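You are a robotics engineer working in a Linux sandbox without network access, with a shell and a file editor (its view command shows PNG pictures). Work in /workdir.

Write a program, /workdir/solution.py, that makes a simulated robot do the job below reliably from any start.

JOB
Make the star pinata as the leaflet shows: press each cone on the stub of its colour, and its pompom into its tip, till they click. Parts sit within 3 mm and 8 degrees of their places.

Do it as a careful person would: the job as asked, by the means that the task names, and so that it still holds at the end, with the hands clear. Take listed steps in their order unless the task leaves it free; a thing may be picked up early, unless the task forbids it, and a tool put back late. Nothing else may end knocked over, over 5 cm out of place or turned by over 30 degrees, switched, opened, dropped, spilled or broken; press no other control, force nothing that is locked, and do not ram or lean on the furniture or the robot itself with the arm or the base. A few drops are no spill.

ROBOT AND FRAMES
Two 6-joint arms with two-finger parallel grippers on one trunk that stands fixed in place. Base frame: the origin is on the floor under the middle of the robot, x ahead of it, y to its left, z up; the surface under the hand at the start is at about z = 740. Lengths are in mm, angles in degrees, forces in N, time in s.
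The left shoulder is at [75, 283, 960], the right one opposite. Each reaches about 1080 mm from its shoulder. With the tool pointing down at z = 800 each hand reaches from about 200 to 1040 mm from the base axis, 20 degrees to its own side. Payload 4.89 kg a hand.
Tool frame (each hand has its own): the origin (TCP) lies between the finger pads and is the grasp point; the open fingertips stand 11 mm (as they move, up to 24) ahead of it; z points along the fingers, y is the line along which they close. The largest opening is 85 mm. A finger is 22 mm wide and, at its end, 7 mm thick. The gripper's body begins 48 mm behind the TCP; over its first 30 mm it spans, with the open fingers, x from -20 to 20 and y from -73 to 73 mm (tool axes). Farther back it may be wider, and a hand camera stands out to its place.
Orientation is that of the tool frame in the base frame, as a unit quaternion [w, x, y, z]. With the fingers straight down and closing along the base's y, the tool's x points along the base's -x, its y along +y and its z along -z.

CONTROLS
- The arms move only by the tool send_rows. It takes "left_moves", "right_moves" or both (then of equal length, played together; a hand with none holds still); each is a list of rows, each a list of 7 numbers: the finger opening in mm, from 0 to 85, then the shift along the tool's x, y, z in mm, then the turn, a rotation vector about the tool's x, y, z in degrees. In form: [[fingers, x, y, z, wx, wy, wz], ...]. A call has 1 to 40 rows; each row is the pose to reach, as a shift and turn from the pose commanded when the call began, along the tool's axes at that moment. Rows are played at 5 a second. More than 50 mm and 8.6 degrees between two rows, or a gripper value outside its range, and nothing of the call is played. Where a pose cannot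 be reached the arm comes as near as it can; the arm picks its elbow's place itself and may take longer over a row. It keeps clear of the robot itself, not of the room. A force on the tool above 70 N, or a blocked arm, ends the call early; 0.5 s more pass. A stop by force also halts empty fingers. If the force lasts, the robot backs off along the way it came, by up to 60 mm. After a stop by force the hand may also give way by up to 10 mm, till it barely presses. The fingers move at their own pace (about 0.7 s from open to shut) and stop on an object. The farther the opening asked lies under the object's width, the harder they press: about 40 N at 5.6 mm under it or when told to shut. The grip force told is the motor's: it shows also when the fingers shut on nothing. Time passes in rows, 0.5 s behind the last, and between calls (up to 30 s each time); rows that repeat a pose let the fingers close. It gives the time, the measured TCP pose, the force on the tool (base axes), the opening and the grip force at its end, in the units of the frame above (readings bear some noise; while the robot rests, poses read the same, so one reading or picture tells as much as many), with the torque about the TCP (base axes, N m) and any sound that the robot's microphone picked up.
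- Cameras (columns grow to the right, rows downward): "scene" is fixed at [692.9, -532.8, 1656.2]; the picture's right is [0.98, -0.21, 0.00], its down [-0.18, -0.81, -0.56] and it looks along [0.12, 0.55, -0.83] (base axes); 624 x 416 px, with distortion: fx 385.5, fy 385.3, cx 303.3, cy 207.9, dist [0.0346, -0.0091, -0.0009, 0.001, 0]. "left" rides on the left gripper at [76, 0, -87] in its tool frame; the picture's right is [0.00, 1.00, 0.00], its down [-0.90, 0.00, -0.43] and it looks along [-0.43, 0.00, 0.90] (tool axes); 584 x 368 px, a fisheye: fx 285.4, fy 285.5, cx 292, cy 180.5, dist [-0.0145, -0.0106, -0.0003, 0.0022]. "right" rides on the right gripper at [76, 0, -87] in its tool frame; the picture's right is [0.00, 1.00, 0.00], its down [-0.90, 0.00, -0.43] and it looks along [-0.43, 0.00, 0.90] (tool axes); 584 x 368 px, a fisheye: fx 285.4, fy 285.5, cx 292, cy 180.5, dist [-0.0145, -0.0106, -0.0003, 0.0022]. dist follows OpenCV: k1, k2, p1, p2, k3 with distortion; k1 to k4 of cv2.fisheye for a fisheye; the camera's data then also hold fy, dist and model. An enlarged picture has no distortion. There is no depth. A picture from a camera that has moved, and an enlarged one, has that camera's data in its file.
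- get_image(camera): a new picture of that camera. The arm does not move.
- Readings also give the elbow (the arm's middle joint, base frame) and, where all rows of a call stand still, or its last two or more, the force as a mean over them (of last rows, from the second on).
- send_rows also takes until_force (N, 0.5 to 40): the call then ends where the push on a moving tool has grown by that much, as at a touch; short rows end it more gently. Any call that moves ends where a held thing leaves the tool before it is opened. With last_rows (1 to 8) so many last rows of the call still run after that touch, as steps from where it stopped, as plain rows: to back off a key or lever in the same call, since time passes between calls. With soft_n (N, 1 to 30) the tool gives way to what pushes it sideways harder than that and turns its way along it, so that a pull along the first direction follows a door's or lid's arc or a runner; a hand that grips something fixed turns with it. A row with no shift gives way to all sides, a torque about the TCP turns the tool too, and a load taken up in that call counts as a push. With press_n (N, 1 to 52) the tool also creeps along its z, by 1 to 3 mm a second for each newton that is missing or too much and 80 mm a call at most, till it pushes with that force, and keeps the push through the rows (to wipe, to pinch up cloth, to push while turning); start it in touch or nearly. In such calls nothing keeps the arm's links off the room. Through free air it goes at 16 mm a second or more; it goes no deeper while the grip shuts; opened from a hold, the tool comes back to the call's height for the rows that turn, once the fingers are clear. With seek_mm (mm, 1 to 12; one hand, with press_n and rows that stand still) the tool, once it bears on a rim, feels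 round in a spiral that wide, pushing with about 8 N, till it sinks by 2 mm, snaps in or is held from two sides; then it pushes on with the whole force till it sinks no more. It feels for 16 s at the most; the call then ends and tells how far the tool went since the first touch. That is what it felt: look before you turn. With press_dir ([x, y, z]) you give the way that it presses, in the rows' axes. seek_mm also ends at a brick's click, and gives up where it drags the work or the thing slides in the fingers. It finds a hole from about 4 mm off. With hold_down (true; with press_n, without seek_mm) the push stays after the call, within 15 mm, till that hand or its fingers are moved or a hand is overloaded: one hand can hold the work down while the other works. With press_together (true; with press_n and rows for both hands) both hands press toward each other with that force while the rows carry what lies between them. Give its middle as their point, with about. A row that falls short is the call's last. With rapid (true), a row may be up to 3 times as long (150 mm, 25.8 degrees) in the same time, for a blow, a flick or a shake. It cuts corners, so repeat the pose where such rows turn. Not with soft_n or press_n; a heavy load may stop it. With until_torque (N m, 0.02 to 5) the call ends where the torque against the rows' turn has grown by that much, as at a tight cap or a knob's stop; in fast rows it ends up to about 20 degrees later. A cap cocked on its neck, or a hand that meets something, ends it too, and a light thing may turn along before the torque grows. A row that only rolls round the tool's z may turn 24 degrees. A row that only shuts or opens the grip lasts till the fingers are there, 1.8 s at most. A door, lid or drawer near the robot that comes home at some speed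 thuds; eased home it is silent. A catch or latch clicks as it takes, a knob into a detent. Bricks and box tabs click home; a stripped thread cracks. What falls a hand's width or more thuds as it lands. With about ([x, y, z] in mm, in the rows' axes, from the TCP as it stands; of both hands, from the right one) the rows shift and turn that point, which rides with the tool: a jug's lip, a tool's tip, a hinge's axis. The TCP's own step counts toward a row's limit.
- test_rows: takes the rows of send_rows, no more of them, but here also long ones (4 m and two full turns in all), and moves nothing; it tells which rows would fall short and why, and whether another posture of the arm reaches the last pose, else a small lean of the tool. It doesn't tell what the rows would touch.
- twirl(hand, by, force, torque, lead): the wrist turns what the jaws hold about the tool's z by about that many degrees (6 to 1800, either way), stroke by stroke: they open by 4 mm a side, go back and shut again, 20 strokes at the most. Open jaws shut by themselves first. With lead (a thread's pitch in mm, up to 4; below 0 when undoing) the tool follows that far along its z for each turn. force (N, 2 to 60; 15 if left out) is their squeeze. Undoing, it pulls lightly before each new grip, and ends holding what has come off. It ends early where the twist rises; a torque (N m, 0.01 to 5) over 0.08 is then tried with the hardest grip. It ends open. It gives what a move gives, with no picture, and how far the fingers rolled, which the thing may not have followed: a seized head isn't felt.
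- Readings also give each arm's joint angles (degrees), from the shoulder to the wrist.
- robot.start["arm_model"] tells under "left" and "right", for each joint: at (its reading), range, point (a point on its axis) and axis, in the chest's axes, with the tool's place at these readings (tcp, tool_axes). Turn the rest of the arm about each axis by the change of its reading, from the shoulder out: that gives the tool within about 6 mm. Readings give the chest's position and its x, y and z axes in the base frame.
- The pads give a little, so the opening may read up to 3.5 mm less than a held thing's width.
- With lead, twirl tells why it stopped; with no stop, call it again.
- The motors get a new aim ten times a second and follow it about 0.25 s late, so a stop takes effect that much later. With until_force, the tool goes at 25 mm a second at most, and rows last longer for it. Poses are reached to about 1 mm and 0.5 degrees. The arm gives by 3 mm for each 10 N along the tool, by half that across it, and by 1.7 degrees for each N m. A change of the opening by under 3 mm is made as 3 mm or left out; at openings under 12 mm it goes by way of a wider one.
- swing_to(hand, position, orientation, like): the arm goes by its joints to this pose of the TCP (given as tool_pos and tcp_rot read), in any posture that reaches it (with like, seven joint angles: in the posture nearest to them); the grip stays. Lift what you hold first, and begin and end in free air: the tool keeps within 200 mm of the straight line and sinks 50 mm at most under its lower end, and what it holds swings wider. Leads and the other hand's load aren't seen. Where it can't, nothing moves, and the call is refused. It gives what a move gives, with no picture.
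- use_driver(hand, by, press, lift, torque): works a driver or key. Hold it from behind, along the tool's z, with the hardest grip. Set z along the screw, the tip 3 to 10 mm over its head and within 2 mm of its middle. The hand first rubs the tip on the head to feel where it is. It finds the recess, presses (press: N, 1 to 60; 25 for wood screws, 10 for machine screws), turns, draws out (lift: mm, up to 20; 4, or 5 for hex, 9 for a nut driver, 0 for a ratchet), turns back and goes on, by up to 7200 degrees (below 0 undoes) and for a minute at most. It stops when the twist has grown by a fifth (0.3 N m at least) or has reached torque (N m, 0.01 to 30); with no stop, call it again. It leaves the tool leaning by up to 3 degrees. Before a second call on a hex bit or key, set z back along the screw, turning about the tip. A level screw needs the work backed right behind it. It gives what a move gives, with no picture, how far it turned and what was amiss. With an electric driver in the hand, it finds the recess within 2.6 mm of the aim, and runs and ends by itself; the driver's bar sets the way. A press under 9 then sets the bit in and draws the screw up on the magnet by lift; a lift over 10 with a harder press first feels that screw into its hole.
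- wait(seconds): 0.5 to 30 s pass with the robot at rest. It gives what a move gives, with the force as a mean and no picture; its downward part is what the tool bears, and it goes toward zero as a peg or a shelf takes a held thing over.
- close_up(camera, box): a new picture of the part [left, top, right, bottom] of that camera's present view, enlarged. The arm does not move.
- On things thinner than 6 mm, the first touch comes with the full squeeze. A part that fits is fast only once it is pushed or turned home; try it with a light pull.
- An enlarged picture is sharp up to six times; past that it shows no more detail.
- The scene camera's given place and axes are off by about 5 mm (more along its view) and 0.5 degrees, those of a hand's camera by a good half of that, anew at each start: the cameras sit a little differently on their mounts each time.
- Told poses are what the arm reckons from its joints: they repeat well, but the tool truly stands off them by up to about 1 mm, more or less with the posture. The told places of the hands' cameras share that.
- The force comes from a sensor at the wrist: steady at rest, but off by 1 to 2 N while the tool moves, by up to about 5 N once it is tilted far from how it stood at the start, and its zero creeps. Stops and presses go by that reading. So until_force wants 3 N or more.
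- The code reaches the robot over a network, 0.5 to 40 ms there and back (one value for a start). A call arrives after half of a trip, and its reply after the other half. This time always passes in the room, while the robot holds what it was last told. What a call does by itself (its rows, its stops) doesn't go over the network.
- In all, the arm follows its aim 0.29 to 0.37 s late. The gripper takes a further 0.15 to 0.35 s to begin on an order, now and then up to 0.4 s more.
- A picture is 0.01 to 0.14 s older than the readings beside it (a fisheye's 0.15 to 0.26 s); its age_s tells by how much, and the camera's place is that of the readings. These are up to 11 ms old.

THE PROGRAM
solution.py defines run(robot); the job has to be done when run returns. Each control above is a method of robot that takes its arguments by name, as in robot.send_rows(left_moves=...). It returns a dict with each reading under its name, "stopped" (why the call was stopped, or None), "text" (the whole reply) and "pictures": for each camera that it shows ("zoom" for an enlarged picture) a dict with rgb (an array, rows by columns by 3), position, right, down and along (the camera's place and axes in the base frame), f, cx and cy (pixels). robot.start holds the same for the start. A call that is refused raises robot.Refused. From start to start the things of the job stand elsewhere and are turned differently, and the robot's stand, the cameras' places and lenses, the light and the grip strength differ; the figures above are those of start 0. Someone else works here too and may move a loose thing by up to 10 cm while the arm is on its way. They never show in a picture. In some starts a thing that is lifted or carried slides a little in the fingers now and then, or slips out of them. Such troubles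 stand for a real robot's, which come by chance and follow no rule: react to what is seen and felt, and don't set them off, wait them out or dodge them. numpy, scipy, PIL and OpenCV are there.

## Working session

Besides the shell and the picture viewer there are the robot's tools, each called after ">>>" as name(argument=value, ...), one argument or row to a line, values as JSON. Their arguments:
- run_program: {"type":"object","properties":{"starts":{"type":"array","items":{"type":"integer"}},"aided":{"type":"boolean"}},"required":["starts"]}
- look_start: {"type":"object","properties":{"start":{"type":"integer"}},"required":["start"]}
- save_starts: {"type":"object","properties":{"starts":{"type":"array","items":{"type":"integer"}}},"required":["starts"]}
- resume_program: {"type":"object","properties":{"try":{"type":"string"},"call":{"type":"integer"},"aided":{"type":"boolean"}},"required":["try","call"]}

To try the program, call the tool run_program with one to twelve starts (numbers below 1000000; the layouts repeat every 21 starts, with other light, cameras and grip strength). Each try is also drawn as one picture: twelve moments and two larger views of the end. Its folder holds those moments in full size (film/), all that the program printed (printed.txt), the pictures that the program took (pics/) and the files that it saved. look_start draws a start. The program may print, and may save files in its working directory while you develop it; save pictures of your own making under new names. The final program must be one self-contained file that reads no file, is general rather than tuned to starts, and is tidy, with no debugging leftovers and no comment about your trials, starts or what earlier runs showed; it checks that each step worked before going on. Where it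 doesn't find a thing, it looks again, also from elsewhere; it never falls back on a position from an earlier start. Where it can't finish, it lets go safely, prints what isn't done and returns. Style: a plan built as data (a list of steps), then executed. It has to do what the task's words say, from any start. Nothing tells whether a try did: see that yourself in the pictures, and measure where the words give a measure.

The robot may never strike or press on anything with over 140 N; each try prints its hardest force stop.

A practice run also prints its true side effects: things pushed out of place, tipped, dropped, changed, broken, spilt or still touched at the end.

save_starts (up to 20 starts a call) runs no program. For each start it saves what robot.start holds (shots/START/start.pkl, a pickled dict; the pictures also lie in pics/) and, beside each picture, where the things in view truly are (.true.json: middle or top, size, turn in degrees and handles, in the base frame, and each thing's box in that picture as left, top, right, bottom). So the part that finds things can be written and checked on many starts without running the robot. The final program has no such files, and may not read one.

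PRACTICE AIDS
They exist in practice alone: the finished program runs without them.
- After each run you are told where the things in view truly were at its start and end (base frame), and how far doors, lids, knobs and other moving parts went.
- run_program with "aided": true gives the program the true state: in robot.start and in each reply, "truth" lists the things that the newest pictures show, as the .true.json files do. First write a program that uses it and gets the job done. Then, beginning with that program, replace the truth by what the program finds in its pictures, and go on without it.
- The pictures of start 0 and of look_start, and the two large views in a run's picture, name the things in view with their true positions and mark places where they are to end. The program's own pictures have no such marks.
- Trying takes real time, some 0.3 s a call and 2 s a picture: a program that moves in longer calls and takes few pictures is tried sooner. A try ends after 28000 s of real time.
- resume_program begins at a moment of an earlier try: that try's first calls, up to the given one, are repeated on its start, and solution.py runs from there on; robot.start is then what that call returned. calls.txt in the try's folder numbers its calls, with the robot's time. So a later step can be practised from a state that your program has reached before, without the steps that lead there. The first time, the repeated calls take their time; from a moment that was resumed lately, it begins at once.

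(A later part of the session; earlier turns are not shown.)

```bash
cd /workdir; ls; ls src work runs; cat src/10_head.py
```

```text
pics
runs
shots
solution.py
src
start0
work
runs:
002_start1
003_start0
004_start4
005_start4
006_start4
007_start4
008_start4
009_start4
010_start4
011_start0

src:
10_head.py
20_space.py
30_view.py

work:
base.py
col.py
dev_collect.py
fitpot.py
grid.py
kin.py
m_left_0.png
m_left_1.png
m_left_2.png
m_right_0.png
m_right_1.png
m_right_2.png
m_scene_0.png
m_scene_1.png
m_scene_2.png
mont.py
potx.npy
sum.py
t.png
t2.png
testkin.py
tile.py
truth.txt
vis0.py
"""Builds the star pinata.

The pot is turned so that one stub after the other faces the working hand. That hand
sets the part on loosely, guided by both hand cameras; then the other hand holds the pot
and the part is pressed till it clicks.  Lengths are in mm, angles in degrees.
"""
import itertools
import math
from collections import namedtuple

import cv2
import numpy as np
from scipy.optimize import least_squares
from scipy.spatial.transform import Rotation

# The leaflet's steps, in its order.
PLAN = [
    ("survey",),
    ("calibrate",),
    ("station", "cone"),
    ("fit", "cone", "orange"),
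    ("fit", "cone", "blue"),
    ("fit", "cone", "green"),
    ("fit", "cone", "red"),
    ("fit", "cone", "purple"),
    ("fit", "cone", "pink"),
    ("fit", "cone", "yellow"),
    ("station", "pompom"),
    ("fit", "pompom", "orange"),
    ("fit", "pompom", "blue"),
    ("fit", "pompom", "red"),
    ("fit", "pompom", "purple"),
    ("fit", "pompom", "pink"),
    ("fit", "pompom", "green"),
    ("fit", "pompom", "yellow"),
    ("inspect",),
]

# Hue, its tolerance and the least saturation of each colour.
COLOURS = {
    "orange": (21, 11, 0.64),
    "blue": (224, 17, 0.38),
    "red": (-1, 11, 0.54),
    "purple": (271, 21, 0.32),
    "pink": (-29, 16, 0.42),
    "green": (135, 28, 0.30),
    "yellow": (48, 12, 0.56),
}
RING = ["orange", "blue", "red", "purple", "pink", "green"]  # clockwise from above
TOP = "yellow"

# The kit. Profiles are (place along the axis, radius); a stub's count from the pot's middle.
TABLE = 740.0
POT_HEIGHT, POT_RADIUS, STUB_RISE = 89.3, 55.0, 25.2
FLANGE = [(50.6, 23.4), (58.1, 23.4)]
PLUG = [(58.1, 18.0), (68.6, 18.0), (75.1, 14.1)]
CONE = [(0.0, 22.0), (15.0, 21.8), (91.8, 7.0)]
BALL, BALL_FLAT, PEG_END, PEG_RADIUS = 13.4, 11.0, 27.5, 2.25
BOARDS = {"cone": (220.0, 9.0), "pompom": (190.0, 22.0)}  # side and thickness
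SEAT = {"cone": FLANGE[1][0], "pompom": FLANGE[1][0] + CONE[-1][0] + BALL_FLAT}
OVERLAP = {"cone": PLUG[-1][0] - PLUG[0][0], "pompom": PEG_END - BALL_FLAT}

UP = np.array([0.0, 0.0, 1.0])


class Trouble(Exception):
    """A step did not go as planned."""


# ------------------------------------------------------------------ geometry

class Pose(namedtuple("Pose", "p R")):
    """A place and three axes (the columns of R)."""

    @property
    def z(self):
        return self.R[:, 2]

    def apply(self, points):
        return np.asarray(points, float) @ self.R.T + self.p

    def times(self, other):
        return Pose(self.apply(other.p), self.R @ other.R)

    def inverse(self):
        return Pose(-self.p @ self.R, self.R.T)

    def shifted(self, by):
        return Pose(self.p + by, self.R)

    def backed(self, by):
        return self.shifted(-by * self.z)


def norm(v):
    return float(np.linalg.norm(v))


def unit(v):
    return np.asarray(v, float) / max(norm(v), 1e-9)


def cross(a, b):
    return np.array([a[1] * b[2] - a[2] * b[1], a[2] * b[0] - a[0] * b[2], a[0] * b[1] - a[1] * b[0]])


def wrap(degrees):
    return (degrees + 180.0) % 360.0 - 180.0


def heading(azimuth, rise=0.0):
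    a, e = math.radians(azimuth), math.radians(rise)
    return np.array([math.cos(a) * math.cos(e), math.sin(a) * math.cos(e), math.sin(e)])


def azimuth_of(v):
    return math.degrees(math.atan2(v[1], v[0]))


def angle(a, b):
    return math.degrees(math.atan2(norm(cross(a, b)), float(np.dot(a, b))))


def spin(vector):
    """Rotation matrix of a rotation vector in degrees."""
    return cv2.Rodrigues(np.radians(np.asarray(vector, float)))[0]


def spin_of(R):
    return Rotation.from_matrix(R).as_rotvec(degrees=True)


def swing(a, b):
    """Rotation vector of the least turn that takes direction a to b."""
    return unit(cross(a, b)) * angle(a, b)


def frame(z, x=None):
    """Axes with the given z, and x as near to the given one as can be."""
    z = unit(z)
    if x is None or norm(cross(z, x)) < 1e-4:
        x = np.eye(3)[np.argmin(np.abs(z))]
    x = unit(x - z * np.dot(x, z))
    return np.column_stack([x, cross(z, x), z])


def revolve(profile, count=40):
    turn = np.linspace(0, 2 * np.pi, count, endpoint=False)
    return np.vstack([np.c_[r * np.cos(turn), r * np.sin(turn), np.full(count, s)] for s, r in profile])


def cone_radius(s):
    return float(np.interp(s, *zip(*CONE)))


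def pot_pose(x, y, yaw, z=TABLE + POT_HEIGHT):
    """The pot stands upright; its x axis points to the first stub of the ring."""
    return Pose(np.array([x, y, z], float), spin([0, 0, yaw]))


def stub_pose(colour, out=0.0):
    """A frame on a stub's axis, in the pot's frame; z points outward."""
    axis = UP if colour == TOP else heading(-60 * RING.index(colour), STUB_RISE)
    return Pose(axis * out, frame(axis, UP))


BALL_PROFILE = [(BALL * math.sin(t), BALL * math.cos(t)) for t in np.linspace(-0.96, 1.5, 14)]
PEG_PROFILE = [(-PEG_END, 1.0), (3.0 - PEG_END, PEG_RADIUS), (-BALL_FLAT, PEG_RADIUS)]
OUTLINE = {"cone": revolve(CONE), "pompom": revolve(BALL_PROFILE, 28), "peg": revolve(PEG_PROFILE, 20)}


def pot_pieces(fitted):
    """Convex coloured pieces (points, colour) of the pot with the parts that it bears."""
    pieces = []
    for colour in COLOURS:
        pieces.append((stub_pose(colour).apply(revolve(FLANGE)), colour))
        if ("cone", colour) not in fitted:
            pieces.append((stub_pose(colour).apply(revolve(PLUG)), colour))
    for kind, colour in fitted:
        pieces.append((stub_pose(colour, SEAT[kind]).apply(OUTLINE[kind]), colour))
    return pieces
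```

```bash
cd /workdir; cat src/20_space.py
```

```text
# ------------------------------------------------------------------ free space

class Solids:
    """Obstacles as tapered rods, balls and boxes, standing on the table."""

    def __init__(self, floor=TABLE):
        self.floor = floor
        self.rods, self.balls, self.boxes = [], [], []

    def add_profile(self, pose, profile):
        for (s0, r0), (s1, r1) in zip(profile, profile[1:]):
            self.rods.append(np.r_[pose.p + s0 * pose.z, pose.z, s1 - s0, r0, r1])

    def add_part(self, kind, pose):
        if kind == "cone":
            self.add_profile(pose, CONE)
        else:
            self.balls.append(np.r_[pose.p, BALL])
            self.add_profile(pose, [(-PEG_END, PEG_RADIUS), (0.0, PEG_RADIUS)])

    def add_pot(self, pose, fitted):
        self.balls.append(np.r_[pose.p, POT_RADIUS])
        self.add_profile(pose, [(-POT_HEIGHT, POT_RADIUS), (8 - POT_HEIGHT, POT_RADIUS), (-50.0, 22.0)])
        for colour in COLOURS:
            stub = pose.times(stub_pose(colour))
            self.add_profile(stub, FLANGE)
            if ("cone", colour) not in fitted:
                self.add_profile(stub, PLUG)
        for kind, colour in fitted:
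            self.add_part(kind, pose.times(stub_pose(colour, SEAT[kind])))

    def distance(self, points):
        """Distance of each point from the nearest solid (negative inside)."""
        least = points[:, 2] - self.floor
        square = (points ** 2).sum(1)[:, None]
        if self.rods:
            rod = np.array(self.rods)
            base, axis, length, r0, r1 = rod[:, :3], rod[:, 3:6], rod[:, 6], rod[:, 7], rod[:, 8]
            s = points @ axis.T - (base * axis).sum(1)
            off = np.sqrt(np.maximum(square - 2 * points @ base.T + (base ** 2).sum(1) - s * s, 0))
            slope = (r1 - r0) / length
            side = (off - r0 - slope * np.clip(s, 0, length)) / np.hypot(1, slope)
            end = np.maximum(-s, s - length)
            gap = np.where((side > 0) & (end > 0), np.hypot(side, end), np.maximum(side, end))
            least = np.minimum(least, gap.min(1))
        if self.balls:
            ball = np.array(self.balls)
            far = np.sqrt(np.maximum(square - 2 * points @ ball[:, :3].T + (ball[:, :3] ** 2).sum(1), 0))
            least = np.minimum(least, (far - ball[:, 3]).min(1))
        for pose, half in self.boxes:
            q = np.abs((points - pose.p) @ pose.R) - half
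            least = np.minimum(least, np.linalg.norm(np.maximum(q, 0), axis=1) + np.minimum(q.max(1), 0))
        return least

    def clearance(self, balls):
        """The least gap between the solids and balls given as rows (x, y, z, radius)."""
        return float((self.distance(balls[:, :3]) - balls[:, 3]).min())


def fingertip(gap):
    """How far the fingertips stand ahead of the tool's origin."""
    return float(np.interp(gap, [0, 25, 40, 50, 65, 85], [24.6, 24.5, 23.2, 21.6, 18.3, 11.5]))


def finger_boxes(gap):
    """The fingers' boxes in the tool frame, as (low corner, high corner, point spacing)."""
    tip, g = fingertip(gap), gap / 2
    one = [((-11, g, tip - 38), (11, g + 7, tip), 3.7),
           ((-9, g + 7, tip - 38), (9, g + 13.5, tip - 6), 8),
           ((-19, g - 1, tip - 58), (19, g + 14, tip - 38), 11),
           ((-14, g + 14, tip - 62), (14, g + 34, tip - 42), 11),
           ((-19, g + 10, -92), (19, 67 + gap / 14, tip - 62), 16)]
    return one + [((lo[0], -hi[1], lo[2]), (hi[0], -lo[1], hi[2]), step) for lo, hi, step in one]


BODY_BOXES = [((-20, -42, -102), (20, 42, -47), 14),
              ((-55, -19, -121), (-30, 19, -82), 14),
              ((64, -21, -116), (99, 21, -81), 14),
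              ((36, -10, -126), (70, 10, -104), 20)]
_hand_balls = {}


def hand_balls(gap):
    """The hand's surface in the tool frame; all but the pads keep a few mm more room."""
    gap = round(gap)
    if gap not in _hand_balls:
        rows = [[0, 0, -back, 41] for back in range(140, 240, 20)]
        rows += [[*point, 4] for point in revolve([(-102, 37.5), (-118, 37.5)], 16)]
        for lo, hi, step in finger_boxes(gap) + BODY_BOXES:
            ticks = [np.linspace(a, b, math.ceil((b - a) / step) + 1) for a, b in zip(lo, hi)]
            grid = np.array(list(itertools.product(*ticks)))
            skin = grid[(np.isclose(grid, lo) | np.isclose(grid, hi)).any(1)]
            rows += [[*point, 0 if step < 10 else step / 4] for point in skin]
        _hand_balls[gap] = np.array(rows, float)
    return _hand_balls[gap]


# The hand in a few large balls, as the other arm has to reckon with it.
HAND_BULK = np.array([[0, y, z, r] for y, z, r in [(0, 0, 26), (-35, 0, 26), (35, 0, 26), (-45, -40, 36), (45, -40, 36),
                                                   (-45, -80, 36), (45, -80, 36), (0, -60, 36), (0, -110, 56),
                                                   (0, -160, 44), (0, -200, 44)]] + [[80, 0, -98, 32]], float)


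def placed(balls, pose):
    return np.c_[pose.apply(balls[:, :3]), balls[:, 3]]


def part_balls(kind):
    """A part's shape as balls in its own frame."""
    if kind == "cone":
        return np.c_[revolve([(s, cone_radius(s)) for s in np.linspace(0, CONE[-1][0], 9)], 12), np.zeros(108)]
    return np.array([[0, 0, 0, BALL]] + [[0, 0, -s, PEG_RADIUS] for s in (15, 19, 22, 25)], float)


# ------------------------------------------------------------------ arms

class Arm:
    """Closed-form kinematics of one arm, measured from the model that the robot gives."""

    LIMITS = np.array([[-120, 120], [-70, 104], [15, 156], [-55, 262], [22, 158], [-168, 168]], float)

    def __init__(self, start, side):
        model = start["arm_model"][side]
        chest = np.array(start["chest position"], float)
        point = np.array(model["point"], float) + chest
        axis = np.array(model["axis"], float)
        self.side = 1.0 if side == "left" else -1.0
        self.base = point[0]
        self.upper = norm(cross(point[3] - point[1], axis[1]))
        self.fore = norm(cross(point[4] - point[3], axis[1]))
        self.elbow_offset = (point[3] - point[0]) @ axis[1]
        self.offset = (point[5] - point[0]) @ axis[1]
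        self.wrist = abs((point[6] - point[5]) @ axis[5])
        self.tool = abs((np.array(model["tcp"]) + chest - point[5]) @ np.array(model["tool_axes"][2]))

    def plane(self, p, z):
        """The last wrist joint, the arm plane's azimuth and normal, and the middle wrist axis."""
        last = p - self.tool * z
        d = last - self.base
        azimuth = azimuth_of(d) - math.degrees(math.asin(self.offset / max(math.hypot(d[0], d[1]), 200.0)))
        across = heading(azimuth + 90)
        return last, azimuth, across, unit(cross(z, across))

    def roll(self, pose):
        link = self.plane(pose.p, pose.z)[3]
        return math.degrees(math.atan2(cross(-link, pose.R[:, 0]) @ pose.z, -link @ pose.R[:, 0]))

    def rolled(self, p, z, roll):
        """The tool pose at p along z with the last joint at the given angle."""
        return Pose(p, frame(z, spin(z * roll) @ -self.plane(p, z)[3]))

    def solve(self, pose):
        """Joint angles and the arm's links as balls, or None if the pose is out of reach."""
        last, azimuth, across, link = self.plane(pose.p, pose.z)
        ahead = heading(azimuth)
        middle = last - self.wrist * link
        x, h = (middle - self.base) @ ahead, middle[2] - self.base[2]
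        c = (x * x + h * h - self.upper ** 2 - self.fore ** 2) / (2 * self.upper * self.fore)
        if abs(c) > 1 or norm((last - self.base)[:2]) < 220:
            return None
        bend = math.acos(c)
        lift = math.atan2(x, h) - math.atan2(self.fore * math.sin(bend), self.upper + self.fore * c)
        pitch = (math.degrees(lift + bend + math.atan2(link[2], link @ ahead)) + 76) % 360 - 76
        joints = np.array([azimuth, math.degrees(lift), math.degrees(bend), pitch,
                           angle(pose.z, across), self.roll(pose)])
        elbow = self.base + self.elbow_offset * across + self.upper * (math.sin(lift) * ahead + math.cos(lift) * UP)
        first = middle + (self.elbow_offset - self.offset) * across
        links = [(elbow, first, 8, 50), (first + 20 * self.side * across, middle, 4, 48),
                 (middle - 20 * link, last, 4, 48), (last - 20 * pose.z, last, 1, 48)]
        return joints, np.vstack([np.c_[np.linspace(a, b, n), np.full(n, r)] for a, b, n, r in links])

    def reaches(self, pose, slack=0.0):
        found = self.solve(pose)
        if found is None:
            return False
        return bool(((found[0] >= self.LIMITS[:, 0] - slack) & (found[0] <= self.LIMITS[:, 1] + slack)).all())

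    def path(self, a, b, step=30.0, turn=7.0):
        """Poses from a to b: the tool goes straight and its last joint turns evenly."""
        tilt, roll_a, roll_b = swing(a.z, b.z), self.roll(a), self.roll(b)

        def at(t):
            return self.rolled(a.p + t * (b.p - a.p), spin(tilt * t) @ a.z, roll_a + t * (roll_b - roll_a))

        probe = [at(t) for t in np.linspace(0, 1, 7)]
        fastest = 6 * max(norm(spin_of(u.R.T @ v.R)) for u, v in zip(probe, probe[1:]))
        count = max(1, math.ceil(max(norm(b.p - a.p) / step, fastest / turn)))
        return at, count


class Hand:
    """One hand: its readings, its moves and its camera."""

    def __init__(self, rig, side):
        self.rig, self.side = rig, side
        self.arm = Arm(rig.robot.start, side)
        self.opening = min(85.0, self.gap)
        self.lens = rig.robot.start["pictures"][side]
        self.mount = self.pose.inverse().times(camera_pose(self.lens))
        self.mount_error = np.zeros(6)
        self.load = None  # the held part: (kind, pose in the tool frame)

    def reading(self, name):
        return self.rig.state[f"{self.side}_{name}"]

    @property
    def pose(self):
        w, x, y, z = self.reading("tcp_rot")
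        return Pose(np.array(self.reading("tool_pos"), float), Rotation.from_quat([x, y, z, w]).as_matrix())

    @property
    def gap(self):
        return float(self.reading("finger_gap"))

    def balls(self, pose, gap, load=None):
        """Hand, arm and load as balls with the tool at a pose within reach."""
        rows = [placed(hand_balls(gap), pose), self.arm.solve(pose)[1]]
        if load:
            rows.append(placed(part_balls(load[0]), pose.times(load[1])))
        return np.vstack(rows)

    def bulk(self, pose=None):
        pose = pose or self.pose
        found = self.arm.solve(pose)
        return np.vstack([placed(HAND_BULK, pose)] + ([found[1]] if found else []))

    def play(self, poses, **options):
        """Sends the poses as rows; tells whether all were played."""
        for first in range(0, len(poses), 40):
            back = self.pose.inverse()
            steps = [back.times(pose) for pose in poses[first:first + 40]]
            rows = [[float(v) for v in (self.opening, *step.p, *spin_of(step.R))] for step in steps]
            if self.rig.call("send_rows", **{self.side + "_moves": rows}, **options)["stopped"]:
                return False
        return True

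    def move(self, goal, step=42.0, turn=7.5, settle=1, **options):
        """Goes straight to a pose, easing in and out; tells whether nothing stopped it."""
        start = self.pose
        at, count = self.arm.path(start, goal, step, turn)
        pace = np.ones(count) if count < 3 else np.r_[0.3, 0.7, np.ones(count - 2), 0.7, 0.3]
        poses = [at(t) for t in np.cumsum(pace) / pace.sum()]
        while poses:
            # A call's rows stay well under half a turn from its start.
            turned = [norm(spin_of(self.pose.R.T @ pose.R)) > 150 for pose in poses[:38]] + [True]
            batch, poses = poses[:turned.index(True)], poses[turned.index(True):]
            if not self.play(batch + batch[-1:] * settle, **options):
                return False
            if norm(self.pose.p - batch[-1].p) > 25:
                raise Trouble(f"the {self.side} arm fell short")
        return True

    def set_gap(self, opening):
        self.opening = float(opening)
        self.play([self.pose] * 2)

    def aim(self, target, direction, distance, x_hint, above=6.0):
        """The tool pose whose camera sees the target from that direction, clear of the fingers."""
        sight = frame(-unit(direction), x_hint)
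        ray = self.mount.R @ np.array([0, -math.sin(math.radians(above)), math.cos(math.radians(above))])
        R = sight @ frame(ray, np.array([1.0, 0, 0])).T
        return Pose(target + distance * unit(direction) - R @ self.mount.p, R)

    def look(self, target=None, half=None):
        """An enlarged picture of the ball about the target, or of the whole middle of the view."""
        height, width = self.lens["rgb"].shape[:2]
        if target is None:
            u, v, size = self.lens["cx"], height / 2, height / 2
        else:
            ray = self.pose.times(self.mount).inverse().apply(target)
            u, v = self.lens["f"] * math.radians(angle(ray, UP)) * unit(ray[:2]) + [self.lens["cx"], self.lens["cy"]]
            size = np.clip(self.lens["f"] * half / norm(ray), 30, height / 2)
        u, v = np.clip(u, size, width - size), np.clip(v, size, height - size)
        box = [int(u - size), int(v - size), int(u + size), int(v + size)]
        picture = self.rig.call("close_up", camera=self.side, box=box)["pictures"]["zoom"]
        view = View(picture, self.side, self.mount_error)
        for hand in self.rig.hands.values():
            view.hide(hand.pose, finger_boxes(hand.gap) + BODY_BOXES[:1 if hand is self else 4], target)
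        return view


class Rig:
    """The robot, its latest readings and what its microphone has picked up."""

    def __init__(self, robot):
        self.robot, self.state, self.clicks = robot, dict(robot.start), 0
        self.hands = {side: Hand(self, side) for side in ("left", "right")}

    def call(self, name, **arguments):
        try:
            reply = getattr(self.robot, name)(**arguments)
        except self.robot.Refused as refusal:
            raise Trouble(f"{name} was refused: {refusal}") from refusal
        self.state.update(reply)
        heard = " ".join(line for line in reply["text"].splitlines() if line.startswith("heard"))
        self.clicks += "snap" in heard or "click" in heard
        return reply

    def other(self, hand):
        return self.hands["right" if hand.side == "left" else "left"]
```

```bash
cd /workdir; cat src/30_view.py; cat work/dev_collect.py; cat work/tile.py; cat work/sum.py
```

```text
# ------------------------------------------------------------------ pictures

def camera_pose(picture):
    axes = np.array([picture["right"], picture["down"], picture["along"]], float).T
    return Pose(np.array(picture["position"], float), Rotation.from_matrix(axes).as_matrix())


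class View:
    """An enlarged picture with its camera and a colour label for each pixel."""

    def __init__(self, picture, side, mount_error):
        self.side, self.told = side, camera_pose(picture)
        self.f, self.centre = float(picture["f"]), np.array([picture["cx"], picture["cy"]], float)
        self.correct(mount_error)
        self.rgb = np.asarray(picture["rgb"], np.float32) / 255
        self.hidden = np.zeros(self.rgb.shape[:2], np.uint8)
        self.hsv = cv2.cvtColor(cv2.GaussianBlur(self.rgb, (0, 0), 0.9), cv2.COLOR_RGB2HSV)
        hue, saturation, value = cv2.split(self.hsv)
        self.mask = {colour: ((np.abs(wrap(hue - h)) < width) & (saturation > least) & (value > 0.1)).astype(np.uint8)
                     for colour, (h, width, least) in COLOURS.items()}

    def correct(self, error):
        self.camera = self.told.times(Pose(np.array(error[:3], float), spin(error[3:])))

    def project(self, points):
        v = (points - self.camera.p) @ self.camera.R
        return v[..., :2] / np.maximum(v[..., 2:], 5.0) * self.f + self.centre

    def rays(self, pixels):
        pixels = np.asarray(pixels, float)
        v = np.concatenate([(pixels - self.centre) / self.f, np.ones(pixels.shape[:-1] + (1,))], -1)
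        return v @ self.camera.R.T / np.linalg.norm(v, axis=-1, keepdims=True)

    def on_level(self, pixels, z):
        rays = self.rays(pixels)
        return self.camera.p + rays * (z - self.camera.p[2]) / np.minimum(rays[..., 2:], -1e-3)

    def scale(self, point):
        """Pixels to the mm at a point."""
        return self.f / max((point - self.camera.p) @ self.camera.z, 5.0)

    def sample(self, image, pixels, outside=0.0):
        grid = np.asarray(pixels, np.float32)
        flat = grid.reshape(-1, grid.shape[-2], 2)
        blocks = [cv2.remap(image, flat[i:i + 30000], None, cv2.INTER_LINEAR, borderValue=[outside] * 3)
                  for i in range(0, len(flat), 30000)]
        return np.concatenate(blocks).reshape(grid.shape[:-1] + image.shape[2:])

    def sees(self, points):
        pixels = np.atleast_2d(self.project(points))
        return self.sample(self.hidden, pixels, 1) == 0

    def paint(self, points, canvas=None):
        """The filled outline of a convex body."""
        canvas = np.zeros_like(self.hidden) if canvas is None else canvas
        pixels = np.clip(self.project(points), -20000, 20000).astype(np.float32)
        cv2.fillConvexPoly(canvas, np.round(cv2.convexHull(pixels) * 4).astype(np.int32), 1, shift=2)
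        return canvas

    def hide(self, pose, boxes, target):
        """Marks what the boxes of a hand cover, as far as they are nearer than the target."""
        reach = np.inf if target is None else norm(target - self.camera.p) + 6
        for lo, hi, _ in boxes:
            corners = pose.apply(list(itertools.product(*zip(np.subtract(lo, 1), np.add(hi, 1)))))
            ahead = (corners - self.camera.p) @ self.camera.z
            if ahead.min() > 10 and norm(corners.mean(0) - self.camera.p) < reach:
                self.paint(corners, self.hidden)

    def edges(self, pieces, index, reach):
        """Finds the picture's edges across the outline of one convex piece.

        Gives for each edge two of the piece's points with the share between them, the
        outline's normal, and the edge's pixel. A piece without a colour takes any edge.
        """
        points, colour = pieces[index]
        pixels = self.project(points)
        hull = cv2.convexHull(pixels.astype(np.float32), returnPoints=False)[:, 0]
        if len(hull) < 3 or np.ptp(pixels, axis=0).max() > 4000:
            return None
        follow = np.roll(hull, -1)
        run = pixels[follow] - pixels[hull]
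        length = np.maximum(np.linalg.norm(run, axis=1), 1e-6)
        start = np.r_[0, np.cumsum(length)]
        along = np.arange(0, start[-1], np.clip(start[-1] / 150, 2.5, 8.0))
        k = np.searchsorted(start, along, "right") - 1
        share = (along - start[k]) / length[k]
        spot = pixels[hull[k]] + run[k] * share[:, None]
        normal = np.c_[run[k, 1], -run[k, 0]] / length[k, None]
        normal *= np.sign(((spot - pixels.mean(0)) * normal).sum(1))[:, None]

        cover = self.hidden.copy()
        for other, (body, tint) in enumerate(pieces):
            if other != index and tint is not None and (tint == colour or colour is None):
                self.paint(body, cover)
        free = self.sample(cover, spot + 1.5 * normal, 1) == 0
        reach = max(2.0, round(reach * self.scale(points.mean(0))))
        offset = np.arange(-reach - 4, reach + 4.1, 0.5)
        line = spot[:, None] + normal[:, None] * offset[None, :, None]
        profile = self.sample(self.rgb, line)
        slope = np.linalg.norm(profile[:, 4:] - profile[:, :-4], axis=2) ** 2
        slope = np.pad(slope, ((0, 0), (2, 2)))
        if colour is None:
            score = np.sqrt(slope) / (profile.mean((1, 2))[:, None] + 0.05) / 0.12
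            nearness = 1 - 0.5 * (offset / reach) ** 2
        else:
            inside = self.sample(self.mask[colour].astype(np.float32), line, 0.5)
            inside[self.sample(self.hidden, line) > 0] = 0.5
            score = cv2.filter2D(inside, -1, np.r_[np.ones(7), 0, -np.ones(7)][None] / 7)
            nearness = 1 - 0.15 * np.abs(offset) / reach
        best = np.argmax((score * nearness)[:, 8:-8], 1) + 8
        good = free & (score[np.arange(len(best)), best] > 0.75)
        window = best[:, None] + np.arange(-5, 6)
        weight = np.take_along_axis(slope, window, 1)
        weight = np.maximum(weight - 0.3 * weight.max(1, keepdims=True), 0) + 1e-12
        edge = spot + normal * ((weight * offset[window]).sum(1) / weight.sum(1))[:, None]
        if not good.any():
            return None
        return hull[k][good], follow[k][good], share[good], normal[good], edge[good]


Fit = namedtuple("Fit", "x gaps")


def fit_outlines(views, bodies, place, spread, reaches, start=None):
    """Moves bodies till their outlines lie on the pictures' edges.

    bodies are lists of pieces; place(x) gives their poses (and may correct the cameras).
    x is held near zero with the given spread; the reaches (mm) narrow the search in turn.
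    The result's gaps tell, for each body, how far the edges lie from its outline.
    """
    spread = np.asarray(spread, float)
    x = np.zeros(len(spread)) if start is None else np.array(start, float)
    for reach in reaches:
        poses, found = place(x), []
        for b, body in enumerate(bodies):
            pieces = [(poses[b].apply(points), colour) for points, colour in body]
            for view in views:
                rows = []
                for i, (points, _) in enumerate(body):
                    hit = view.edges(pieces, i, reach)
                    if hit:
                        first, second, share, normal, edge = hit
                        rows.append(np.c_[points[first] + (points[second] - points[first]) * share[:, None],
                                          normal, edge])
                if rows:
                    rows = np.vstack(rows)
                    found.append((b, view, rows, view.scale(poses[b].apply(rows[:, :3].mean(0)))))

        def gaps(x):
            poses = place(x)
            return [((view.project(poses[b].apply(rows[:, :3])) - rows[:, 5:]) * rows[:, 3:5]).sum(1) / scale
                    for b, view, rows, scale in found]

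        def residuals(x):
            tolerance = max(0.25, reach / 4)
            gap = np.concatenate(gaps(x) + [np.zeros(0)]) / tolerance
            return np.r_[0.5 * np.sign(gap) * np.sqrt(np.log1p(gap ** 2)), x / spread]

        x = least_squares(residuals, x, x_scale=spread, diff_step=None, max_nfev=8).x
    final = gaps(x)
    return Fit(x, [np.concatenate([g for g, item in zip(final, found) if item[0] == b] + [np.zeros(0)])
                   for b in range(len(bodies))])


def support(gaps, within=0.8):
    """How many edges agree with an outline."""
    return int((np.abs(gaps) < within).sum())


def nudged(pose, x):
    """The pose shifted by x[:3] and leant by x[3:5] about its own x and y."""
    return Pose(pose.p + x[:3], pose.R @ spin([x[3], x[4], 0]))


def slid(pot, x):
    """The pot shifted on the table by x[:2] and turned by x[2]."""
    return Pose(pot.p + [x[0], x[1], 0], spin([0, 0, x[2]]) @ pot.R)


def coverage(views, points, colour):
    """For each view that shows the body: the share of its outline's inside that has the colour."""
    shares = []
    for view in views:
        shape = view.paint(points) > 0
        seen = shape & (view.hidden == 0)
        whole = cv2.contourArea(cv2.convexHull(np.clip(view.project(points), -2e4, 2e4).astype(np.float32)))
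        if seen.sum() > max(20, 0.3 * whole):
            shares.append(float(view.mask[colour][seen].mean()))
    return shares

import pickle
def run(robot):
    rig = Rig(robot); L, R = rig.hands["left"], rig.hands["right"]
    T={t['name']:t for t in robot.start['truth']}
    D={'survey':[],'calib':[],'pompom':{},'cone':{}}
    def shot(h,target=None,half=None):
        v=h.look(target,half)
        for t in rig.state.get('truth',[]): T.setdefault(t['name'],t)
        return dict(pic=rig.state['pictures']['zoom'],side=h.side,poses={s:(tuple(k.pose),k.gap) for s,k in rig.hands.items()},target=target)
    def park(h): h.move(Pose(np.array([480,h.arm.side*400,1100.]),frame(-UP,[-1,0,0])))
    park(R)
    c=np.array(T['papered pinata pot']['centre'],float)+[0,0,30]
    for h in (L,R):
        s=h.arm.side
        for y in (400,130):
            h.move(Pose(np.array([680,s*y,1150.]),frame(heading(0,-84),[-1,0,0])),settle=2); D['survey'].append(shot(h))
        home=azimuth_of(h.arm.base-c)
        for az,el,dist,roll in ((0,58,360,0),(-40*s,50,250,-50*s),(40*s,55,280,60*s),(0,42,230,0)):
            d=heading(home+az,el); pose=h.aim(c,d,dist,spin(d*roll)@UP*-1)
            if not h.arm.reaches(pose): print('no reach',az); continue
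            h.move(pose,settle=2); D['calib'].append(shot(h,c,88))
        h.move(h.pose.shifted([0,0,80]))
        for kind,half,dist in ((('cone',85,270),) if h is L else (('pompom',40,210),)):
            for col in (list(COLOURS) if kind=='pompom' else ['orange','red','yellow']):
                if f'{col} {kind}' not in T: continue
                t=np.array(T[f'{col} {kind}']['centre'],float); home=azimuth_of(h.arm.base-t); D[kind][col]=[]
                for az in (50,-50):
                    pose=h.aim(t,heading(home+az,62),dist,heading(home))
                    if not h.arm.reaches(pose) or norm((pose.p-c)[:2])<140: print('no reach',col,az); continue
                    h.move(pose,settle=2); D[kind][col].append(shot(h,t,half))
        h.move(h.pose.shifted([0,0,60])); park(h)
    D['truth']=T
    pickle.dump(D,open('data.pkl','wb'))
import sys,cv2,numpy as np
# tile.py out cols height files...
out,cols,h=sys.argv[1],int(sys.argv[2]),int(sys.argv[3])
ims=[cv2.imread(f) for f in sys.argv[4:]]
ims=[cv2.resize(i,(int(i.shape[1]*h/i.shape[0]),h),interpolation=cv2.INTER_CUBIC if h>i.shape[0] else cv2.INTER_AREA) for i in ims]
for i,f in zip(ims,sys.argv[4:]): cv2.putText(i,f.split('/')[-1][:-4],(4,14),0,0.45,(0,255,255),1)
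w=max(i.shape[1] for i in ims)
ims=[cv2.copyMakeBorder(i,0,0,0,w-i.shape[1],0) for i in ims]
while len(ims)%cols: ims.append(np.zeros_like(ims[0]))
cv2.imwrite(out,np.vstack([np.hstack(ims[i:i+cols]) for i in range(0,len(ims),cols)]))
import pickle,json,numpy as np
for s in range(20):
    st=pickle.load(open(f'shots/{s}/start.pkl','rb'))
    T={}
    for c in ['scene','left','right']:
        for t in json.load(open(f'shots/{s}/pics/000_{c}.true.json'))['things']: T[t['name']]=t
    p=T['papered pinata pot']
    print(s,'pot',p['centre'],p['yaw'],[ (n,T[n]['centre'],T[n]['yaw']) for n in T if 'board' in n], [n for n in T if 'board' not in n and 'cone' not in n and 'pompom' not in n and 'pot' not in n])
    print('   C',' '.join('%s(%d,%d,%d|%d)'%(n[:2],*T[n]['centre'],T[n]['tilt']) for n in T if n.endswith('cone')))
    print('   P',' '.join('%s(%d,%d,%d|%d)'%(n[:2],*T[n]['centre'],T[n]['tilt']) for n in T if n.endswith('pompom')))
```

```bash
cd /workdir; ls runs/011_start0 runs/011_start0/pics | head -90; python work/sum.py | cut -c1-330; cat runs/011_start0/printed.txt | tail -20
```

```text
runs/011_start0:
calls.txt
data.pkl
film
film.png
pics
printed.txt
solution.py

runs/011_start0/pics:
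000_left.json
000_left.png
000_right.json
000_right.png
000_scene.json
000_scene.png
003_zoom.json
003_zoom.png
006_zoom.json
006_zoom.png
008_zoom.json
008_zoom.png
011_zoom.json
011_zoom.png
015_zoom.json
015_zoom.png
018_zoom.json
018_zoom.png
021_zoom.json
021_zoom.png
024_zoom.json
024_zoom.png
026_zoom.json
026_zoom.png
029_zoom.json
029_zoom.png
031_zoom.json
031_zoom.png
034_zoom.json
034_zoom.png
039_zoom.json
039_zoom.png
041_zoom.json
041_zoom.png
044_zoom.json
044_zoom.png
046_zoom.json
046_zoom.png
050_zoom.json
050_zoom.png
053_zoom.json
053_zoom.png
056_zoom.json
056_zoom.png
059_zoom.json
059_zoom.png
061_zoom.json
061_zoom.png
064_zoom.json
064_zoom.png
066_zoom.json
066_zoom.png
069_zoom.json
069_zoom.png
071_zoom.json
071_zoom.png
074_zoom.json
074_zoom.png
076_zoom.json
076_zoom.png
079_zoom.json
079_zoom.png
081_zoom.json
081_zoom.png
084_zoom.json
084_zoom.png
086_zoom.json
086_zoom.png
0 pot [779.0, 22.0, 812.0] -39.0 [('pompom board', [800.0, -210.0, 751.0], -90.0)] []
   C ye(700,303,767|83) re(880,481,795|0) bl(721,384,765|101) or(809,313,765|101) gr(692,510,765|86) pi(787,380,765|101) pu(870,407,765|101)
   P ye(735,-210,768|0) re(800,-145,768|0) bl(865,-145,768|0) or(683,-166,749|66) gr(758,-338,750|66) pi(670,-310,750|66) pu(911,-279,749|66)
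1 pot [791.0, 21.0, 812.0] 119.0 [('pompom board', [800.0, -260.0, 751.0], -90.0)] []
   C ye(640,310,756|101) re(885,482,762|109) bl(784,354,765|101) or(770,262,765|101) gr(709,382,765|101) pi(836,347,765|101) pu(890,277,765|101)
   P ye(735,-260,768|0) re(889,-400,750|66) bl(865,-195,768|0) or(735,-195,768|0) gr(735,-400,750|66) pi(638,-199,749|66) pu(677,-314,750|66)
2 pot [795.0, 81.0, 812.0] 57.0 [('cone board', [809.0, 355.0, 744.0], -88.0)] []
   C ye(833,194,756|100) re(956,498,756|100) bl(772,353,765|101) or(894,150,756|101) gr(687,412,763|111) pi(785,462,767|83) pu(857,360,765|101)
   P ye(669,-391,750|66) re(800,-195,768|0) bl(865,-195,768|0) or(692,-226,749|66) gr(754,-393,750|66) pi(818,-401,749|66) pu(909,-342,750|66)
3 pot [859.0, 84.0, 812.0] -40.0 [('pompom board', [850.0, -260.0, 751.0], -90.0)] []
   C ye(754,229,763|111) re(917,472,762|109) bl(774,350,795|0) or(850,274,795|0) gr(722,426,763|110) pi(806,427,765|101) pu(913,304,765|101)
   P ye(725,-219,750|66) re(850,-195,768|0) bl(915,-195,768|0) or(858,-388,750|66) gr(727,-347,750|66) pi(924,-376,749|66) pu(803,-378,749|66)
4 pot [769.0, 32.0, 812.0] -35.0 [('cone board', [800.0, 350.0, 744.0], -90.0)] []
   C ye(650,283,756|100) re(924,501,756|100) bl(772,365,765|101) or(876,338,765|101) gr(642,364,758|97) pi(811,254,765|101) pu(889,412,765|101)
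   P ye(735,-260,768|0) re(675,-232,750|66) bl(865,-195,768|0) or(735,-195,768|0) gr(892,-375,750|66) pi(702,-385,749|66) pu(807,-373,750|66)
5 pot [811.0, -17.0, 812.0] 175.0 [('pompom board', [800.0, -360.0, 751.0], -90.0)] []
   C ye(731,129,762|109) re(984,365,756|100) bl(792,278,765|101) or(694,244,765|101) gr(795,157,765|101) pi(765,349,765|101) pu(872,290,765|101)
   P ye(678,-303,750|66) re(800,-295,768|0) bl(677,-372,750|66) or(735,-295,768|0) gr(886,-490,750|66) pi(726,-523,750|66) pu(798,-492,750|66)
6 pot [804.0, -2.0, 812.0] -66.0 [] []
   C ye(710,130,763|111) re(883,295,765|101) bl(801,255,765|101) or(806,153,765|101) gr(673,325,762|109) pi(764,357,765|101) pu(868,214,765|101)
   P ye(849,-497,750|66) re(798,-480,750|66) bl(865,-295,768|0) or(735,-295,768|0) gr(735,-474,755|111) pi(683,-411,750|66) pu(913,-334,749|66)
7 pot [851.0, 112.0, 812.0] 164.0 [('pompom board', [800.0, -160.0, 751.0], -90.0)] []
   C ye(726,367,795|0) re(842,436,765|101) bl(813,524,765|101) or(802,370,795|0) gr(681,448,763|87) pi(891,518,765|101) pu(883,360,765|101)
   P ye(676,-166,750|66) re(800,-95,768|0) bl(865,-95,768|0) or(878,-290,750|66) gr(735,-225,768|0) pi(810,-282,750|66) pu(712,-298,749|66)
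8 pot [802.0, 116.0, 812.0] -170.0 [('pompom board', [800.0, -160.0, 751.0], -90.0)] []
   C ye(830,451,765|101) re(880,530,765|101) bl(724,450,795|0) or(652,290,756|101) gr(689,555,765|101) pi(760,590,763|90) pu(876,374,795|0)
   P ye(865,-295,750|66) re(800,-95,768|0) bl(721,-270,749|66) or(735,-95,768|0) gr(682,-217,750|66) pi(795,-288,749|66) pu(676,-152,750|66)
9 pot [761.0, -122.0, 812.0] -130.0 [('pompom board', [800.0, -360.0, 751.0], -90.0)] []
   C ye(849,248,765|101) re(782,259,765|101) bl(700,237,764|104) or(765,130,764|104) gr(720,373,762|109) pi(779,358,764|86) pu(890,348,765|101)
   P ye(872,-485,750|66) re(800,-295,768|0) bl(865,-295,768|0) or(672,-467,750|66) gr(678,-327,749|66) pi(800,-425,768|0) pu(748,-486,750|66)
10 pot [766.0, -54.0, 812.0] -9.0 [('pompom board', [800.0, -310.0, 751.0], -90.0)] []
   C ye(708,164,761|92) re(916,362,763|87) bl(776,299,765|101) or(709,398,765|101) gr(890,281,765|101) pi(804,392,765|101) pu(876,224,795|0)
   P ye(668,-320,749|66) re(800,-245,768|0) bl(755,-426,755|111) or(735,-245,768|0) gr(672,-274,749|66) pi(694,-378,750|66) pu(840,-420,750|66)
11 pot [821.0, 149.0, 812.0] -132.0 [('pompom board', [850.0, -210.0, 751.0], -90.0)] []
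   C ye(856,326,765|101) re(927,499,765|100) bl(774,400,795|0) or(1014,248,756|100) gr(774,476,795|0) pi(851,425,765|101) pu(932,411,765|101)
   P ye(732,-306,750|66) re(930,-328,749|66) bl(720,-142,750|66) or(716,-236,750|66) gr(854,-347,749|66) pi(850,-275,768|0) pu(915,-275,768|0)
12 pot [801.0, 31.0, 812.0] -100.0 [('pompom board', [800.0, -210.0, 751.0], -90.0)] []
   C ye(765,287,762|89) re(905,472,765|101) bl(734,443,765|101) or(840,351,765|101) gr(660,603,756|100) pi(800,493,795|0) pu(830,271,761|94)
   P ye(946,-129,750|66) re(843,-341,750|66) bl(865,-145,768|0) or(695,-156,750|66) gr(667,-230,749|66) pi(909,-308,749|66) pu(654,-335,750|66)
13 pot [787.0, 143.0, 812.0] 146.0 [('cone board', [799.0, 398.0, 744.0], -98.0)] []
   C ye(689,310,765|101) re(922,513,756|101) bl(727,386,765|101) or(879,366,765|101) gr(623,533,756|100) pi(810,516,764|111) pu(818,295,765|101)
   P ye(730,-332,750|66) re(800,-145,768|0) bl(884,-326,749|66) or(832,-324,750|66) gr(735,-275,768|0) pi(670,-271,749|66) pu(687,-179,751|75)
14 pot [793.0, 11.0, 812.0] 177.0 [('cone board', [800.0, 350.0, 744.0], -90.0)] []
   C ye(878,327,765|101) re(708,242,767|83) bl(723,317,765|101) or(884,428,765|101) gr(675,461,763|110) pi(706,388,765|101) pu(876,274,795|0)
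   P ye(853,-388,750|66) re(800,-195,768|0) bl(677,-312,749|66) or(684,-353,749|66) gr(735,-325,768|0) pi(800,-325,768|0) pu(908,-290,749|66)
15 pot [854.0, -37.0, 812.0] 178.0 [('pompom board', [800.0, -310.0, 751.0], -90.0)] []
   C ye(700,102,756|100) re(967,382,756|100) bl(624,316,756|101) or(793,325,765|101) gr(777,256,765|101) pi(715,464,756|100) pu(866,183,763|88)
   P ye(735,-310,768|0) re(836,-448,750|66) bl(865,-245,768|0) or(669,-280,750|66) gr(734,-448,749|66) pi(671,-432,750|66) pu(916,-385,749|66)
16 pot [782.0, 101.0, 812.0] -2.0 [('cone board', [800.0, 350.0, 744.0], -90.0)] []
   C ye(747,217,762|109) re(985,418,756|100) bl(724,350,795|0) or(725,293,765|101) gr(789,322,765|101) pi(715,431,765|101) pu(876,274,795|0)
   P ye(735,-260,768|0) re(683,-283,755|111) bl(668,-230,750|66) or(915,-257,749|66) gr(704,-364,749|66) pi(766,-390,749|66) pu(840,-393,750|66)
17 pot [898.0, 178.0, 812.0] -47.0 [('cone board', [850.0, 450.0, 744.0], -90.0)] []
   C ye(760,327,763|110) re(926,526,795|0) bl(896,431,765|101) or(863,274,756|101) gr(760,437,765|101) pi(844,546,765|101) pu(847,424,765|101)
   P ye(785,-160,768|0) re(758,-285,750|66) bl(961,-162,749|66) or(785,-95,768|0) gr(902,-282,750|66) pi(732,-169,749|66) pu(738,-232,755|111)
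18 pot [853.0, 83.0, 812.0] -131.0 [('pompom board', [800.0, -210.0, 751.0], -90.0)] []
   C ye(709,366,765|101) re(778,239,756|101) bl(888,525,761|108) or(797,362,765|101) gr(876,447,765|101) pi(715,275,763|89) pu(808,488,769|93)
   P ye(687,-156,755|111) re(800,-145,768|0) bl(917,-229,749|66) or(684,-300,750|66) gr(753,-326,755|111) pi(800,-333,750|66) pu(865,-275,768|0)
19 pot [856.0, 57.0, 812.0] 0.0 [('cone board', [853.0, 313.0, 744.0], -94.0)] []
   C ye(701,195,756|100) re(729,310,763|111) bl(808,302,765|101) or(893,201,766|84) gr(783,394,795|0) pi(902,509,756|100) pu(925,297,765|101)
   P ye(966,-363,749|66) re(715,-250,750|66) bl(915,-245,768|0) or(785,-245,768|0) gr(750,-425,750|66) pi(902,-424,749|66) pu(814,-425,753|86)
no reach red -50
```

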